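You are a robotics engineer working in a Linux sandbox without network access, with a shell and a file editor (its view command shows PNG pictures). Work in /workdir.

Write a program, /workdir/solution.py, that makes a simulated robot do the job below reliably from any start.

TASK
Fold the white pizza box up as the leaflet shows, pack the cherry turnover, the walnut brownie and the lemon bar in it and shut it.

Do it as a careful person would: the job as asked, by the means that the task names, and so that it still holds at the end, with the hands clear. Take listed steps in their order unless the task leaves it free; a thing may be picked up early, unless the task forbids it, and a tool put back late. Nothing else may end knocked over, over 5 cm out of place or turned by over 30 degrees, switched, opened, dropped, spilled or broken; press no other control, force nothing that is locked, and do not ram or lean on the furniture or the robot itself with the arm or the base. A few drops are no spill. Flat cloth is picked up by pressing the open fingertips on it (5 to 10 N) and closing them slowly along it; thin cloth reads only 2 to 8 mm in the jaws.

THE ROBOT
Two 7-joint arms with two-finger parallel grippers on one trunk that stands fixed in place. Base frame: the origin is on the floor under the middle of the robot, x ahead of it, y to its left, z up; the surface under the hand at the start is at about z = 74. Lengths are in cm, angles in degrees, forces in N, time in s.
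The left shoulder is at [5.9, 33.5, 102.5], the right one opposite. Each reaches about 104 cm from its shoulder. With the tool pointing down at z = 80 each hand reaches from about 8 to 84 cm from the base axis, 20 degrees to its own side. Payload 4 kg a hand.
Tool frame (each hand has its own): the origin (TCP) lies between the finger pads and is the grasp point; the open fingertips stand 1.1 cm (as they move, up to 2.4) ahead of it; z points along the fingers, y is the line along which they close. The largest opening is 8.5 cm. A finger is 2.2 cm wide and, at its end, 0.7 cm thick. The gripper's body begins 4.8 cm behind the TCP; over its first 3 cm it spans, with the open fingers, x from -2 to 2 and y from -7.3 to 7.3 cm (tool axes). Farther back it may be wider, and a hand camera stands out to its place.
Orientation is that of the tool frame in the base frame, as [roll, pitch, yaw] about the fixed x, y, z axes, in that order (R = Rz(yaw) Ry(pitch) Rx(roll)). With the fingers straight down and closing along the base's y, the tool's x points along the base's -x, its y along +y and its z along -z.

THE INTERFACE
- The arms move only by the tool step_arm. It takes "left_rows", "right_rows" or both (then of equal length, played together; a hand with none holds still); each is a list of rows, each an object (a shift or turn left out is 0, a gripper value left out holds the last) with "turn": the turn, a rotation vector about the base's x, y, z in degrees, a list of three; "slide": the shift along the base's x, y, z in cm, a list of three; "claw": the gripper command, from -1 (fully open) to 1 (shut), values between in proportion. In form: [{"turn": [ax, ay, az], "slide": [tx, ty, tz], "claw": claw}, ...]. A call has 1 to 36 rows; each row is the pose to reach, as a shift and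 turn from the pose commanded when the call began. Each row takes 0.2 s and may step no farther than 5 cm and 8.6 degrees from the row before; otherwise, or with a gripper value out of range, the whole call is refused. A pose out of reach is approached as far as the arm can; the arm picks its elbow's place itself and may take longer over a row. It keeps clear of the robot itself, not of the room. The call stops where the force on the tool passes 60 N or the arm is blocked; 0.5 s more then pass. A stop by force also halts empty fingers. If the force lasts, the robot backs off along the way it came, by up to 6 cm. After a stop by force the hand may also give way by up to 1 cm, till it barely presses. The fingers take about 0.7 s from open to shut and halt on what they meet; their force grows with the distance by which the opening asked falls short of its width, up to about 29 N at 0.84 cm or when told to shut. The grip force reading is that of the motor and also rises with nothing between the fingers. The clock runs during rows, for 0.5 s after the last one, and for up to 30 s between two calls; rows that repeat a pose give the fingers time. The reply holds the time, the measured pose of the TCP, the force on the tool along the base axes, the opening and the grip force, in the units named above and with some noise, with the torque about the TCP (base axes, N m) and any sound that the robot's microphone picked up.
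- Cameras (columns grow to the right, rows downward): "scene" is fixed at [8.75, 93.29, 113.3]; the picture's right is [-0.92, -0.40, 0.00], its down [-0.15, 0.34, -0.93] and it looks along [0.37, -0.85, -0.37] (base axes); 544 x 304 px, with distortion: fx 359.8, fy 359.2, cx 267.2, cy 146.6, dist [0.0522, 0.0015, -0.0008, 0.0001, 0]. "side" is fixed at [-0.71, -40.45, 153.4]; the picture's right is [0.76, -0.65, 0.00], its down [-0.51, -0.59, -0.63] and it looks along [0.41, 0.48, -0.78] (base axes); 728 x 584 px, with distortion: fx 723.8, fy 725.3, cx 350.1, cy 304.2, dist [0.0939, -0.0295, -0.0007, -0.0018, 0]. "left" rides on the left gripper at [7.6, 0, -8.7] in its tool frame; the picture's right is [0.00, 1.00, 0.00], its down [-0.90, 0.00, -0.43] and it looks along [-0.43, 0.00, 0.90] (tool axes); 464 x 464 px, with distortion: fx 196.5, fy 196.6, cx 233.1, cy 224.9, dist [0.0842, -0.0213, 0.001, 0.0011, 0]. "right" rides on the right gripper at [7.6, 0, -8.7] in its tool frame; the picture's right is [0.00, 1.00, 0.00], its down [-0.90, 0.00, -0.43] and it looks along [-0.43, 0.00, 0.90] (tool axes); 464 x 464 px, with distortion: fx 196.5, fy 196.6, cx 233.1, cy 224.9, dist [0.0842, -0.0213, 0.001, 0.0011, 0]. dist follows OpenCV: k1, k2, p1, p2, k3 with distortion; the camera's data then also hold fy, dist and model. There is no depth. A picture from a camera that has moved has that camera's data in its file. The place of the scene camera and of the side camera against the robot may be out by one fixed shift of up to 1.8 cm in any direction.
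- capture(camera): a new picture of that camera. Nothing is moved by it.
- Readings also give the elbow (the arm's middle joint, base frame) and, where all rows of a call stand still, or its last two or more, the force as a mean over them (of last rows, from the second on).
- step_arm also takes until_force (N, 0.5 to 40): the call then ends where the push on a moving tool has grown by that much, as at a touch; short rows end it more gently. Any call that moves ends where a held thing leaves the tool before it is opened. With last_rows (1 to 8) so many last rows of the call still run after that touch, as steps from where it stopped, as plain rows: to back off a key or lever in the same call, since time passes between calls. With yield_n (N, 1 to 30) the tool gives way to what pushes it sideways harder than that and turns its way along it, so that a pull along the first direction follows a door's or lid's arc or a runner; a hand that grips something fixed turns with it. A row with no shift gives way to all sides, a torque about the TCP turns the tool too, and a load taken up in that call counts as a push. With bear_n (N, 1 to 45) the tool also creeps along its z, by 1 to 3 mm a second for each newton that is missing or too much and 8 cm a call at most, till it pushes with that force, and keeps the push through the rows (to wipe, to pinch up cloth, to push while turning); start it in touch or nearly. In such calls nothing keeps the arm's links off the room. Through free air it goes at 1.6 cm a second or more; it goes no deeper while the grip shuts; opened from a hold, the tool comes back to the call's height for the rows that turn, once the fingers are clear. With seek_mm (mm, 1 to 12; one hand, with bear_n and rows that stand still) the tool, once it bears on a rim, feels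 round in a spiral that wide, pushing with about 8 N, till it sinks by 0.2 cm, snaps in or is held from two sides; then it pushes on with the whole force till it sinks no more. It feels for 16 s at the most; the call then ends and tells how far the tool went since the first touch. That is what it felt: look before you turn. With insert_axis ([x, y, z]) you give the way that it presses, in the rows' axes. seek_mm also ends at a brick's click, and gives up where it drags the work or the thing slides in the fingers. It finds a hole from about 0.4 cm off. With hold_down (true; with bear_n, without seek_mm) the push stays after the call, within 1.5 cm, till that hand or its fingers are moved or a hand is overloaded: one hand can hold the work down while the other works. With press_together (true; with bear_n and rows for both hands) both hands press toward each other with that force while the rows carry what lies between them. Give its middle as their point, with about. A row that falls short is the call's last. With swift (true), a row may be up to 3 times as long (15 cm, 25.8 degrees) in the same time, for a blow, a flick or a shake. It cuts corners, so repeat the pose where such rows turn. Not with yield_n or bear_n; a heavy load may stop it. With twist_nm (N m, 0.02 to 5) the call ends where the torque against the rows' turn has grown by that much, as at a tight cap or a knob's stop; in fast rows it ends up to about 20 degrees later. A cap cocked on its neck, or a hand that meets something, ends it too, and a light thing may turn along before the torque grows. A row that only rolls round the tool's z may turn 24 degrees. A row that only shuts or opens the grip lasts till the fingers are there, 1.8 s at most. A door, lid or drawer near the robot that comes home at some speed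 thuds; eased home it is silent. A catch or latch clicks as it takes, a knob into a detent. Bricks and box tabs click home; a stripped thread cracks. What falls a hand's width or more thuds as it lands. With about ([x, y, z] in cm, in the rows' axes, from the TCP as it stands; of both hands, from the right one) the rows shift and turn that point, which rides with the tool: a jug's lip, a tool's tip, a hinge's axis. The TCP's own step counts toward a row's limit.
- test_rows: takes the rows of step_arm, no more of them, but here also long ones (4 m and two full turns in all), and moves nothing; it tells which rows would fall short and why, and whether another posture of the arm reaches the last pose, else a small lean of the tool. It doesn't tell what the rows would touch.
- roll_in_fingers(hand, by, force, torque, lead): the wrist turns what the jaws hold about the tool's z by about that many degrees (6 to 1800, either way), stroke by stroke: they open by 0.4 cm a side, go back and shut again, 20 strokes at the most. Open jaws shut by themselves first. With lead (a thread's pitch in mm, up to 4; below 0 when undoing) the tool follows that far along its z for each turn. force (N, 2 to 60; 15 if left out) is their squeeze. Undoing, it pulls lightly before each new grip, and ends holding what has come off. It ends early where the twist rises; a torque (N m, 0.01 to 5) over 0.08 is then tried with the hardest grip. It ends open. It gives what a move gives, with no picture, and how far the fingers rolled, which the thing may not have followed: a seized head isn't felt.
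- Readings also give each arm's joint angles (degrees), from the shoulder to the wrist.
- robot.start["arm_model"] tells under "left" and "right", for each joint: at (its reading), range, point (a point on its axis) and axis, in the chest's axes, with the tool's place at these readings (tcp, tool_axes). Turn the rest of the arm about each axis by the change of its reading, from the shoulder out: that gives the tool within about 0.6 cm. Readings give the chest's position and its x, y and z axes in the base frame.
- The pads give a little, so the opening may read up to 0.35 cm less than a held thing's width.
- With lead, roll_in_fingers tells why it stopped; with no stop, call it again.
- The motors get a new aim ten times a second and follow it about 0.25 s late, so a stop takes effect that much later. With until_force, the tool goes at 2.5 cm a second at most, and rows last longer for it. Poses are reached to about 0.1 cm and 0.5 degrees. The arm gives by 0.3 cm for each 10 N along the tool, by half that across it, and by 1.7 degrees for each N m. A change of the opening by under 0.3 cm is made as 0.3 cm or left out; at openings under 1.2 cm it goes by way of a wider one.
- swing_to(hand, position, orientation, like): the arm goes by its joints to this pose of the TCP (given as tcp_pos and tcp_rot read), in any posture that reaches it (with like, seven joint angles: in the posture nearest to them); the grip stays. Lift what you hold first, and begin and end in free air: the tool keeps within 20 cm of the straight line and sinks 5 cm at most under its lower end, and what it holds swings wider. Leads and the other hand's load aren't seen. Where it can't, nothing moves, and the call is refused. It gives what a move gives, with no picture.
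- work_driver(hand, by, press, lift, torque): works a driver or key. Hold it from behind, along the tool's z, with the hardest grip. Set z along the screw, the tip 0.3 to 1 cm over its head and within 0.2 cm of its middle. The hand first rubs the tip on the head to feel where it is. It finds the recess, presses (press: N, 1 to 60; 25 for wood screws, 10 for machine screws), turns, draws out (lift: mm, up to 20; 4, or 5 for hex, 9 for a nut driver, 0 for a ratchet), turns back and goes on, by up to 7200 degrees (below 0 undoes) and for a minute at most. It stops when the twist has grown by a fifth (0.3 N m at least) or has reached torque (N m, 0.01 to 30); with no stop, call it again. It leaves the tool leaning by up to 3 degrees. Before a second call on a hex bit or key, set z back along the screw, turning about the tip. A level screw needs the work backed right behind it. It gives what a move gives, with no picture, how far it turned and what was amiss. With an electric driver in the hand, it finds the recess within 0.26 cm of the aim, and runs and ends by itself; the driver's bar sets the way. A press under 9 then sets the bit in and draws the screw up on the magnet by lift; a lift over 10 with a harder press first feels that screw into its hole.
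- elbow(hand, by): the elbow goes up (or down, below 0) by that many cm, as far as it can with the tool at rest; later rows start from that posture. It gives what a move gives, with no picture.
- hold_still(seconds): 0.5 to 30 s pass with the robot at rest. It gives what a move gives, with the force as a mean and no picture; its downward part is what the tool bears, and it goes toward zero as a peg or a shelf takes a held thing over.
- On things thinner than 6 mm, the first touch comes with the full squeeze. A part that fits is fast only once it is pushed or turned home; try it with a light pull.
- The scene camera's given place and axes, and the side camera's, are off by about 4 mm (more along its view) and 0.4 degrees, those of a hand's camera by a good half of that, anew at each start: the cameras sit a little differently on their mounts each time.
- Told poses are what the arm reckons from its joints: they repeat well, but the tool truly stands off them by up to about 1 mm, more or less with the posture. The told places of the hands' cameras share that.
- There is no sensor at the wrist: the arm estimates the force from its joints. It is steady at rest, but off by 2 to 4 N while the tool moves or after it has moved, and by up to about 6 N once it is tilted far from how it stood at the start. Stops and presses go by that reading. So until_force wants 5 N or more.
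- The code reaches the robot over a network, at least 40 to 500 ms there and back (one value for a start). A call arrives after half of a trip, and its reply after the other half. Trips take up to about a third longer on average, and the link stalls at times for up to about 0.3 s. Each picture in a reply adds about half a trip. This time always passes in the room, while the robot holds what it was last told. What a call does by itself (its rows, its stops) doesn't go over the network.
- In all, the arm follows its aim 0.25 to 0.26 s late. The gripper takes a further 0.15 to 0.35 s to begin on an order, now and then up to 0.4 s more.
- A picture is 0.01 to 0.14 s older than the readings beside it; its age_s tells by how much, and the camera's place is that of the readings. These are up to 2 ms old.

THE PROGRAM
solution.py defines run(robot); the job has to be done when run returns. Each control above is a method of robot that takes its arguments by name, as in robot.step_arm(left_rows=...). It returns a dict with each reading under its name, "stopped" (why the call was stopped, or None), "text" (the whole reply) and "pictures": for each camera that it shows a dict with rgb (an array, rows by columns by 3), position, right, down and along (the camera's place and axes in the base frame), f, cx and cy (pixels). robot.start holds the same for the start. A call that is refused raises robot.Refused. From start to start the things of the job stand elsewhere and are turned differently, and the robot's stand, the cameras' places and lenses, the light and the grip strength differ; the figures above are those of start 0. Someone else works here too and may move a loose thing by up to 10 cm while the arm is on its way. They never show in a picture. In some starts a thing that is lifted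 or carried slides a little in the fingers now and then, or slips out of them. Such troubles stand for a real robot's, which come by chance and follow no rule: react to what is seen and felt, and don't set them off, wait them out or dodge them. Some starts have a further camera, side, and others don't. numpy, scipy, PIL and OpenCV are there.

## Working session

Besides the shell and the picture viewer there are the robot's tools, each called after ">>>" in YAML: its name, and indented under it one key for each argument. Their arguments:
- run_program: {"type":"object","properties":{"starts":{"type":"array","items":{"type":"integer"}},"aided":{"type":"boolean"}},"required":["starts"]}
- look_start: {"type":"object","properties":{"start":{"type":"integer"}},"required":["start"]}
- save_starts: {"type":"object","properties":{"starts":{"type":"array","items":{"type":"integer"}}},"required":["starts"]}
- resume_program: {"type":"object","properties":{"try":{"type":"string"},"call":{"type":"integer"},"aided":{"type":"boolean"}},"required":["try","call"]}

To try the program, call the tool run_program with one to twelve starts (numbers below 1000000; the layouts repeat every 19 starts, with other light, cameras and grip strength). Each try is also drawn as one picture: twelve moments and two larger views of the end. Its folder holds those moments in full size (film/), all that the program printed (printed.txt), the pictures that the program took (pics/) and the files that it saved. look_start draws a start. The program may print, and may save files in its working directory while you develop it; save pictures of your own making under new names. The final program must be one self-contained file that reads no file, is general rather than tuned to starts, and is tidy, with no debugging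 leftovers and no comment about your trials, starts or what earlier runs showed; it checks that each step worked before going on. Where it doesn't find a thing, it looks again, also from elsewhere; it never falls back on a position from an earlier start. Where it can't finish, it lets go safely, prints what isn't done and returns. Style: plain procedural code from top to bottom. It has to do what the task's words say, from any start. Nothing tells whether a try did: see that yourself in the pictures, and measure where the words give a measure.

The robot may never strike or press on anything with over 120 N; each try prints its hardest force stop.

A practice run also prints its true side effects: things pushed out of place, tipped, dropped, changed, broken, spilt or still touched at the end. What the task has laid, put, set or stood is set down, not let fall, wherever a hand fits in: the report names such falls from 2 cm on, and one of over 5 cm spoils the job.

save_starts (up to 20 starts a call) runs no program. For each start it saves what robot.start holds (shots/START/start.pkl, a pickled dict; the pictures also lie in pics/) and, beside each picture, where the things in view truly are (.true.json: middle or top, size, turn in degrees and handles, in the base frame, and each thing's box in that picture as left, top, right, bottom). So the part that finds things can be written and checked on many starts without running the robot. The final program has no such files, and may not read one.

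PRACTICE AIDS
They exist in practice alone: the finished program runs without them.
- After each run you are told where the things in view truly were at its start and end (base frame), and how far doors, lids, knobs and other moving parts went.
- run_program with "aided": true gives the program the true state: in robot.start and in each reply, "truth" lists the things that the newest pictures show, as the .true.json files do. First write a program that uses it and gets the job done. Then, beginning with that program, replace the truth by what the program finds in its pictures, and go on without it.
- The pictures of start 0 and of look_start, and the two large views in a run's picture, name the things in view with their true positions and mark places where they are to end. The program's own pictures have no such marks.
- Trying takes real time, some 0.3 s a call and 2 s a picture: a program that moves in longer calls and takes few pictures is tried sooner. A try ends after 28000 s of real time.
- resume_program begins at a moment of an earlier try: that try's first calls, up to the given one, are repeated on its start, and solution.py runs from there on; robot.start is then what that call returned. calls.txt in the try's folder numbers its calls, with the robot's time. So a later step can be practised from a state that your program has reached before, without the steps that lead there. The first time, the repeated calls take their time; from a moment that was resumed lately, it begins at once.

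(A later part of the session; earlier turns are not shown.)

View /workdir/dev/a.png

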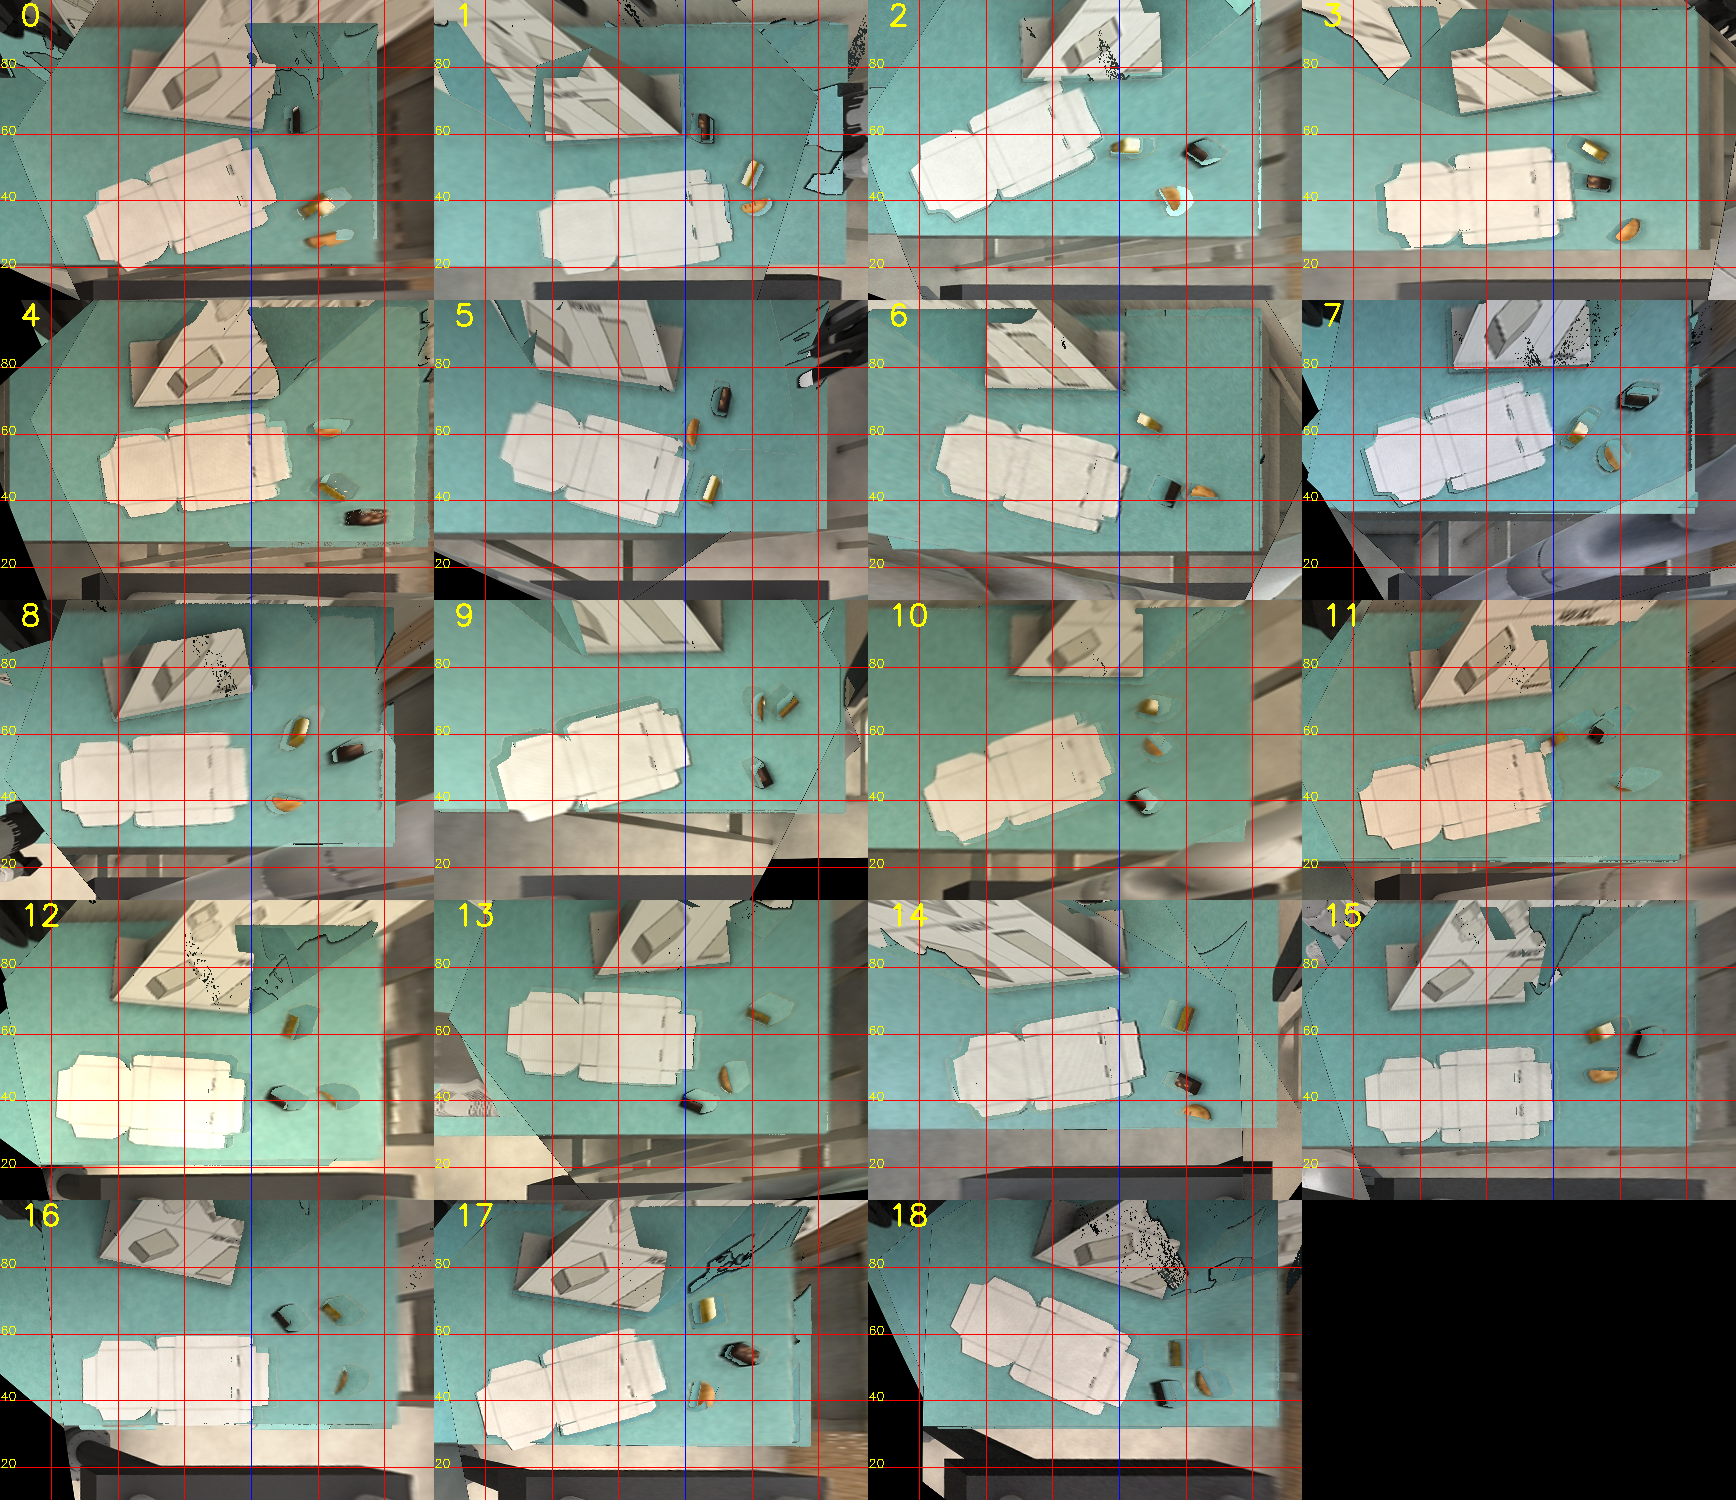

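```bash
cd /workdir
cat > dev/lib1.py <<'E'
import numpy as np, cv2, pickle
from scipy.spatial.transform import Rotation as Rot
np.set_printoptions(precision=2, suppress=True, linewidth=200)
HANDS = ("left", "right")
SHOULDER = {"left": np.array([5.9, 33.5, 102.5]), "right": np.array([5.9, -33.5, 102.5])}
X, Y, Z = np.eye(3)
DOWN = np.diag([-1.0, 1.0, -1.0])
S = {}
TABLE = 74.0

def unit(v):
    v = np.asarray(v, float)
    return v / np.linalg.norm(v)

def rot(axis, deg):
    return Rot.from_rotvec(unit(axis) * np.radians(deg)).as_matrix()

def heading(deg):
    return np.array([np.cos(np.radians(deg)), np.sin(np.radians(deg)), 0.0])

def tool(yaw=0.0, tilt=0.0, toward=0.0):
    return rot(heading(toward + 90), tilt) @ rot(Z, yaw) @ DOWN

def ahead(width):
    return np.sqrt(5.71 ** 2 - (width / 2 - 0.55) ** 2) - 3.27

def claw(width):
    return float(np.clip(1 - width / 4.26, -1, 1))

def init(robot):
    S["robot"] = robot; S["truth"] = {}
    note(robot.start)
    if "left_tcp_pos" not in robot.start: note(robot.hold_still(seconds=0.5))
    for h in HANDS: S[h] = measured(h)

def note(r):
    if "left_tcp_pos" in r: S["last"] = r
    for t in r.get("truth") or []: S["truth"][t["name"].replace("white pizza box ", "")] = t
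    for line in r.get("text", "").split("\n"):
        if "sound" in line or "click" in line or "thud" in line: print("   >>", line[:200])
    return r

def measured(h):
    r = S["last"]
    return np.array(r[h + "_tcp_pos"], float), Rot.from_euler("xyz", r[h + "_tcp_rot"], degrees=True).as_matrix()

def densify(start, way, step, turn):
    out = []; p0, R0 = start
    for p1, R1, c in way:
        rv = Rot.from_matrix(R1 @ R0.T).as_rotvec()
        n = max(1, int(np.ceil(max(np.linalg.norm(p1 - p0) / step, np.degrees(np.linalg.norm(rv)) / turn))))
        for k in range(1, n + 1):
            out.append((p0 + (p1 - p0) * k / n, Rot.from_rotvec(rv * k / n).as_matrix() @ R0, c))
        p0, R0 = p1, R1
    return out

def go(ways, step=3.0, turn=8.0, **kw):
    paths = {h: densify(S[h], w, step, turn) for h, w in ways.items()}
    n = max(len(p) for p in paths.values())
    for p in paths.values(): p += [p[-1]] * (n - len(p))
    for i in range(0, n, 36):
        args = {}
        for h, path in paths.items():
            p0, R0 = S[h]; rows = []
            for p, R, c in path[i:i + 36]:
                row = {"slide": (p - p0).tolist(), "turn": np.degrees(Rot.from_matrix(R @ R0.T).as_rotvec()).tolist()}
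                if c is not None: row["claw"] = c
                rows.append(row)
            args[h + "_rows"] = rows
        r = note(S["robot"].step_arm(**args, **kw))
        short = "short" in r["text"] or "reach" in r["text"]
        for h, path in paths.items():
            S[h] = measured(h) if (r["stopped"] or short) else path[i:i + 36][-1][:2]
        if r["stopped"] or short:
            print("STOP", r["stopped"], [l for l in r["text"].split("\n") if "short" in l or "reach" in l]); break
    return r

def wait(t):
    while t > 0:
        note(S["robot"].hold_still(seconds=min(30.0, max(0.5, t)))); t -= 30

def cap(cam):
    return note(S["robot"].capture(camera=cam))["pictures"][cam]

def pose(p, R, width=0.0, local=(0, 0, 0)):
    """TCP pose that puts the fingertips' middle (plus local) at box point p."""
    c, B = S["box"]
    return c + B @ (np.asarray(p, float) - R @ (np.asarray(local, float) + ahead(width) * Z)), B @ R, claw(width)

def tip(h, width=0.0, local=(0, 0, 0)):
    c, B = S["box"]; p, R = measured(h)
    return B.T @ (p + R @ (np.asarray(local, float) + ahead(width) * Z) - c)

def force(h):
    return S["box"][1].T @ np.array(S["last"][h + "_force"])

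def in_reach(h, p, R):
    c, B = S["box"]
    for _ in range(40):
        arm = c + B @ (np.asarray(p, float) - 33.4 * R[:, 2]) - SHOULDER[h]
        d = np.linalg.norm(arm)
        if 27 < d < 69: break
        R = rot(np.cross(Z, B.T @ arm), 1.0 if d <= 27 else -1.0) @ R
    return R

def locate(cam="scene", say=True):
    old = S.get("box")
    cap(cam); T = S["truth"]; b = T["white pizza box"]
    ax = T["back wall"]["axis"] if "back wall" in T else heading(b["yaw"])
    yaw = np.degrees(np.arctan2(ax[1], ax[0]))
    if abs(yaw - b["yaw"]) > 0.7: yaw = b["yaw"]
    S["box"] = np.array([b["centre"][0], b["centre"][1], TABLE]), rot(Z, yaw)
    if say: print("   box", b["centre"], round(yaw, 1), b["tilt"], " ".join("%s=%.0f" % ("".join(w[0] for w in n.split()).upper(), t["now"]) for n, t in sorted(T.items()) if "now" in t and abs(t["now"]) > 1.5), "t=%d" % S["last"]["time_s"])

def yaw_of(h, R):
    a = np.degrees(np.arctan2(R[1, 1] * 0 - R[1, 0] - R[0, 1], R[1, 1] - R[0, 0]))
    return (a + 50) % 360 - 50 if h == "left" else (a - 50) % -360 + 50

def travel(targets, height=14.0):
    """Up, across and down to the target poses, turning the way the wrists allow."""
    ways = {}
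    for h, (p1, R1, c) in targets.items():
        p0, R0 = S[h]; z = max(TABLE + height, p1[2])
        a0, a1 = yaw_of(h, R0), yaw_of(h, R1)
        t0, t1 = [Rot.from_matrix(R @ (rot(Z, a) @ DOWN).T).as_rotvec() for R, a in ((R0, a0), (R1, a1))]
        q0, q1 = np.r_[p0[:2], max(z, p0[2])], np.r_[p1[:2], z]
        n = int(max(abs(a1 - a0) / 7.5, np.degrees(np.linalg.norm(t1 - t0)) / 7.5, np.linalg.norm(q1 - q0) / 3.5)) + 1
        ways[h] = [(q0, R0, None)] + [(q0 + (q1 - q0) * f, Rot.from_rotvec(t0 + (t1 - t0) * f).as_matrix() @ rot(Z, a0 + (a1 - a0) * f) @ DOWN, c) for f in np.arange(1, n + 1) / n] + [(p1, R1, c)]
    return go(ways, step=4.0, turn=8.5)

def park(h):
    s = 1 if h == "left" else -1
    c = S["box"][0]
    travel({h: (np.array([c[0] - 2, c[1] + s * 27, TABLE + 24]), tool(0), None)})

def hold(h, p, R, force=40):
    R = in_reach(h, p, R)
    travel({h: pose(np.add(p, [0, 0, 1.8]), R)})
    go({h: [pose(np.add(p, [0, 0, 0.9]), R)]})
    go({h: [S[h] + (None,)] * 4}, bear_n=force, hold_down=True)
    S[h] = measured(h)

def release(h):
    S[h] = measured(h); p, R = S[h]
    go({h: [(p + Z, R, None)]}, step=0.5)
    print("   release err", measured(h)[0] - S[h][0])
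    S[h] = measured(h)

def finger_path(hinge, out, length, angle, R, width, under, press):
    a = np.radians(angle); side = np.sign((R.T @ -out)[0]) * 1.1
    r = length - under
    if angle < 90:
        rho, z = length * np.cos(a) + 0.14 * np.sin(a) - press, 0.14 + length * np.sin(a) - 0.14 * np.cos(a) - under
    else:
        rho, z = r * np.cos(a) + 0.14 * np.sin(a) - press * np.sin(a), 0.14 + r * np.sin(a) - (0.14 - press) * np.cos(a)
    return pose(hinge + rho * out + z * Z, R, width, (side, 0, 0))

def panel_angle(h, hinge, out, R, width):
    q = tip(h, width, (np.sign((R.T @ -out)[0]) * 1.1, 0, 0)) - hinge - 0.14 * Z
    return np.degrees(np.arctan2(q[2], q @ out) + np.arcsin(0.14 / np.hypot(q[2], q @ out)))

def get_under(h, hinge, out, length, R, width=8.5, lift=0.6, press=0.75):
    along = np.cross(Z, out); half = width / 2 + 0.35
    fx = np.sign((R.T @ -out)[0]) * 1.1; sy = np.sign((R.T @ along)[1])
    A, Bf = (fx, sy * half, 0), (fx, -sy * half, 0)
    yaw = np.degrees(0.65 / (2 * half)); roll = np.degrees(lift / (2 * half))
    def at(finger, gap, z, turn, tip_up):
        s = 1 if finger is A else -1
        return pose(hinge + (length + gap) * out + s * half * along + z * Z, rot(Z, turn) @ rot(out, tip_up) @ rot(along, 1) @ R, width, finger)
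    def rep(tag):
        a, b = tip(h, width, A) - hinge, tip(h, width, Bf) - hinge
        print("   %s A %.2f %.2f B %.2f %.2f F %.1f %.1f" % (tag, a @ out - length, a[2], b @ out - length, b[2], force(h) @ out, force(h)[2]), end="")
        return a, b
    travel({h: at(A, 0.6, 1.5, yaw, 0)})
    go({h: [at(A, 0.5, -0.05, yaw, 0)]}, step=0.6)
    go({h: [at(A, -press, -0.05, yaw, 0)]}, step=0.3); rep("pre")
    go({h: [at(A, -press, 0.5, yaw, roll * 0.65)]}, step=0.15, turn=1); a, b = rep("lift")
    sag = 0.5 - a[2]
    go({h: [at(A, -press - 0.05, lift + sag, yaw, roll), at(Bf, -press - 0.05, sag, -yaw, roll)]}, step=0.15, turn=1.3); rep("swap")
    go({h: [at(Bf, -press - 0.05, sag, -yaw, 0), at(Bf, -press - 0.05, sag, 0, 0)]}, step=0.2, turn=1.5); a, b = rep("level")
    print()
    return np.degrees(np.arcsin(lift / length)), sag

def fold(h, hinge, out, length, R, top, dwell, width=8.5, lift=0.6, press=0.75):
    a0, sag = get_under(h, hinge, out, length, R, width, lift, press)
    way = []
    for a in np.arange(a0 + 3, top + 0.1, 4.0):
        p, Rr, c = finger_path(hinge, out, length, a, R, width, np.interp(a, [20, 70], [lift, 1.0]), np.interp(a, [15, 60], [press, 0.35]))
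        way.append((p + Z * sag * np.interp(a, [20, 90], [1, 0]), Rr, c))
    go({h: way})
    aim = a
    for _ in range(4):
        now = panel_angle(h, hinge, out, R, width); print("   at %.0f F %s" % (now, force(h)), end="")
        if now > top - 1.5 or top <= 90: break
        aim += min(top - now, 8); go({h: [finger_path(hinge, out, length, aim, R, width, 1.0, 0.35)]}, step=0.2)
    print()
    wait(dwell)
    go({h: [finger_path(hinge, out, length, a, R, width, 1.0, 0) for a in np.arange(top, top * 0.45 - 8, -8)]})

def fold_ear(h, sx, sy, yaw, top=160, dwell=5):
    corner = np.array([sx * 9.15, sy * 9.3, 1.8])
    def post(a, lift=0.0):
        a = np.radians(a); p = corner + 4.4 * np.array([-sx * np.sin(a), sy * np.cos(a), 0]) + lift * Z
        return p
    R = min((in_reach(h, post(a), tool(yaw)) for a in (-65, 0, 130)), key=lambda R: -R[2, 2])
    travel({h: pose(post(-65) + [sx, 0, 0], R)})
    go({h: [pose(post(a), R) for a in np.arange(-65, top - 20, 7.5)]})
    wait(dwell)
    go({h: [pose(post(a), R) for a in np.arange(top - 28, 35, -10)]})

def drag(target, yaw):
    pts = {"right": np.array([0, -12.0, 0.28]), "left": np.array([0, 20.0, 0.28])}
    Rs = {"right": in_reach("right", pts["right"], tool(0, 0, 0)), "left": in_reach("left", pts["left"], tool(0, 0, 0))}
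    travel({h: pose(pts[h] + Z, Rs[h]) for h in HANDS})
    go({h: [pose(pts[h] - 0.3 * Z, Rs[h])] for h in HANDS}, step=0.4); print("   press", force("left"), force("right"))
    c0, B0 = S["box"]; y0 = np.degrees(np.arctan2(B0[1, 0], B0[0, 0]))
    ways = {h: [] for h in HANDS}
    for f in np.linspace(0, 1, 16)[1:]:
        S["box"] = c0 + f * (np.r_[target, TABLE] - c0), rot(Z, y0 + f * (yaw - y0))
        for h in HANDS: ways[h].append(pose(pts[h] - 0.3 * Z, Rs[h]))
    go(ways); print("   end", force("left"), force("right"), tip("left"), tip("right"))
    go({h: [pose(pts[h] + 2 * Z, Rs[h])] for h in HANDS}, step=0.6)
E
cat > dev/e4.py <<'E'
def run(robot):
    init(robot); locate()
    drag([45, 12], 0); locate()
    hold("left", [4, 4, 0], tool(0, 22, 50)); locate()
    fold("right", np.array([-9.15, -2.0, 0]), -X, 4.82, tool(0), 148, 25); locate()
    release("left"); park("left")
    hold("right", [-2, -5, 0], tool(0, 25, -105)); locate()
    fold("left", np.array([9.15, 3.0, 0]), X, 4.82, tool(0), 148, 25); locate()
    fold_ear("left", 1, 1, -30); locate()
    fold_ear("left", -1, 1, -30); locate(); cap("left")
    park("left"); release("right"); park("right"); locate("side"); cap("left"); cap("right")
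E
cat dev/lib1.py dev/e4.py > solution.py
```

```text
(no output)
```

>>> run_program:
  starts: [4]
  aided: true

```text
start 4: the program ran to its end; ended at 164 s after 55 calls; force stops 0; side effects: none; picture: runs/012_start4/film.png
truly, at the start (base frame, cm): white pizza box middle [50.2, 8.8, 74.1], turned 9.0 degrees; cherry turnover middle [58.8, -22.2, 75.0], turned 87.0 degrees; white pizza box inside top [50.2, 9.0, 74.3], turned 9.0 degrees; walnut brownie middle [32.9, -33.4, 74.9], turned 89.0 degrees; lemon bar middle [41.3, -23.5, 75.0], turned -123.0 degrees; white pizza box right side middle [61.6, 10.7, 74.1], turned to 0.0 degrees (shut 90.0, open 0.0); white pizza box back wall middle [48.3, 20.7, 74.1], turned to -0.0 degrees (shut 90.0, open 0.0); white pizza box right back ear middle [59.7, 22.5, 74.1], turned to 0.0 degrees (shut 90.0, open 0.0); box leaflet middle [76.5, 15.7, 87.3], turned -86.0 degrees; white pizza box front wall middle [52.1, -3.1, 74.1], turned to -0.0 degrees (shut 90.0, open 0.0); white pizza box left side middle [38.8, 7.0, 74.1], turned to 0.0 degrees (shut 90.0, open 0.0); white pizza box right front ear middle [63.6, -1.4, 74.1], turned to -0.0 degrees (shut 90.0, open 0.0); white pizza box wall top middle [52.6, -5.8, 74.1], turned to -0.0 degrees (shut 90.0, open 0.0); white pizza box left back ear middle [36.9, 18.8, 74.1], turned to 0.0 degrees (shut 90.0, open 0.0); white pizza box inner wall middle [53.0, -8.5, 74.1], turned to 0.0 degrees (shut 90.0, open 0.0); white pizza box left front ear middle [40.8, -5.1, 74.1], turned to -0.0 degrees (shut 90.0, open 0.0)
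truly, at the end (base frame, cm): white pizza box middle [46.9, 11.7, 74.1], turned 4.0 degrees; cherry turnover middle [58.8, -22.2, 75.0], turned 87.0 degrees; white pizza box inside top [46.9, 11.9, 74.3], turned 4.0 degrees; walnut brownie middle [32.9, -33.4, 74.9], turned 89.0 degrees; lemon bar middle [41.3, -23.5, 75.0], turned -123.0 degrees; white pizza box lid middle [45.0, 35.2, 74.1], turned to -0.0 degrees (shut 90.0, open 0.0); white pizza box lid flap middle [44.2, 46.3, 74.2], turned to 0.0 degrees (shut 90.0, open 0.0); white pizza box inner wall middle [48.2, -5.8, 74.2], turned to -0.0 degrees (shut 90.0, open 0.0); white pizza box left front ear middle [37.6, -1.2, 76.4], turned to -15.5 degrees (shut 90.0, open 0.0); white pizza box right lid wing middle [55.6, 36.4, 74.2], turned to 0.1 degrees (shut 90.0, open 0.0); white pizza box wall top middle [48.0, -3.1, 74.2], turned to 0.1 degrees (shut 90.0, open 0.0); white pizza box left lid wing middle [34.5, 34.7, 74.2], turned to 0.1 degrees (shut 90.0, open 0.0); white pizza box front wall middle [47.8, -0.4, 74.2], turned to 0.1 degrees (shut 90.0, open 0.0); white pizza box back wall middle [45.9, 23.7, 74.1], turned to 0.0 degrees (shut 90.0, open 0.0); white pizza box left back ear middle [39.4, 20.4, 76.9], turned to 90.1 degrees (shut 90.0, open 0.0); white pizza box right back ear middle [57.5, 24.6, 74.2], turned to 0.4 degrees (shut 90.0, open 0.0)
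truly, parts that move: white pizza box right side turns from 90 (shut) to 0 (open) degrees: 0 at the start, -0.1 to 3 on the way, 0.1 at the end; white pizza box back wall turns from 90 (shut) to 0 (open) degrees: -0 at the start, -0 to 0.3 on the way, 0 at the end; white pizza box right back ear turns from 90 (shut) to 0 (open) degrees: 0 at the start, 0 to 0.5 on the way, 0.4 at the end; white pizza box front wall turns from 90 (shut) to 0 (open) degrees: -0 at the start, -0 to 0.1 on the way, 0.1 at the end; white pizza box left side turns from 90 (shut) to 0 (open) degrees: 0 at the start, 0 to 147.5 on the way, 82.8 at the end; white pizza box right front ear turns from 90 (shut) to 0 (open) degrees: -0 at the start, -0 to 0.1 on the way, 0.1 at the end; white pizza box wall top turns from 90 (shut) to 0 (open) degrees: -0 at the start, -0 to 0.1 on the way, 0.1 at the end; white pizza box left back ear turns from 90 (shut) to 0 (open) degrees: 0 at the start, -31.7 to 154.3 on the way, 90.1 at the end
   box [50.2, 8.8, 74.1] 9.2 0  t=0
   press [1.28 0.4  6.4 ] [-0.77 -0.99  5.8 ]
   end [ 4.4 -1.3  5.7] [ 4.5 -1.6  7. ] [ 0.17 19.83  0.26] [  0.14 -12.07   0.25]
   box [46.8, 11.2, 74.2] 4.0 0  t=9
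   box [46.8, 11.2, 74.1] 4.0 0  t=14
   pre A -0.07 0.01 B 0.48 -0.01 F 12.4 5.4   lift A -0.20 0.36 B 0.34 -0.01 F 8.7 1.1   swap A 0.30 0.60 B -0.17 -0.02 F 6.3 1.1   level A -0.28 0.02 B -0.20 -0.01 F 8.9 1.2
   at 143 F [-6.52 -1.55  9.8 ]   at 146 F [-6.6  -1.24 11.8 ]   at 148 F [-6.22 -2.87 11.7 ]
   box [47.2, 10.8, 74.1] 4.6 0 LBE=-16 LFE=-16 LS=88 t=65
   release err [-0.05 -0.07 -0.96]
   box [47.0, 11.2, 74.1] 4.0 0 LBE=-16 LFE=-16 LS=88 t=74
   pre A -0.68 0.03 B -0.01 0.02 F 10.4 11.1   lift A -0.75 0.26 B -0.00 -0.05 F 10.9 8.7STOP stopped in row 3 (left hand): the held thing left the tool; the commanded pose is now the measured one []
   swap A -0.73 0.56 B -0.02 0.06 F 1.4 2.5   level A -0.16 0.32 B -0.10 0.33 F 12.6 -1.2
   at 153 F [ 2.12  1.66 -0.5 ]
   box [46.9, 11.6, 74.1] 4.6 0 LBE=-16 LFE=-16 LS=88 t=122
   box [47.0, 11.7, 74.1] 4.6 0 LBE=-16 LFE=-16 LS=88 t=139
   box [47.0, 11.8, 74.1] 4.6 0 LBE=90 LFE=-16 LS=83 t=156
   release err [ 0.    0.01 -0.98]
   box [46.9, 11.7, 74.1] 4.6 0 LBE=90 LFE=-16 LS=83 t=164
```

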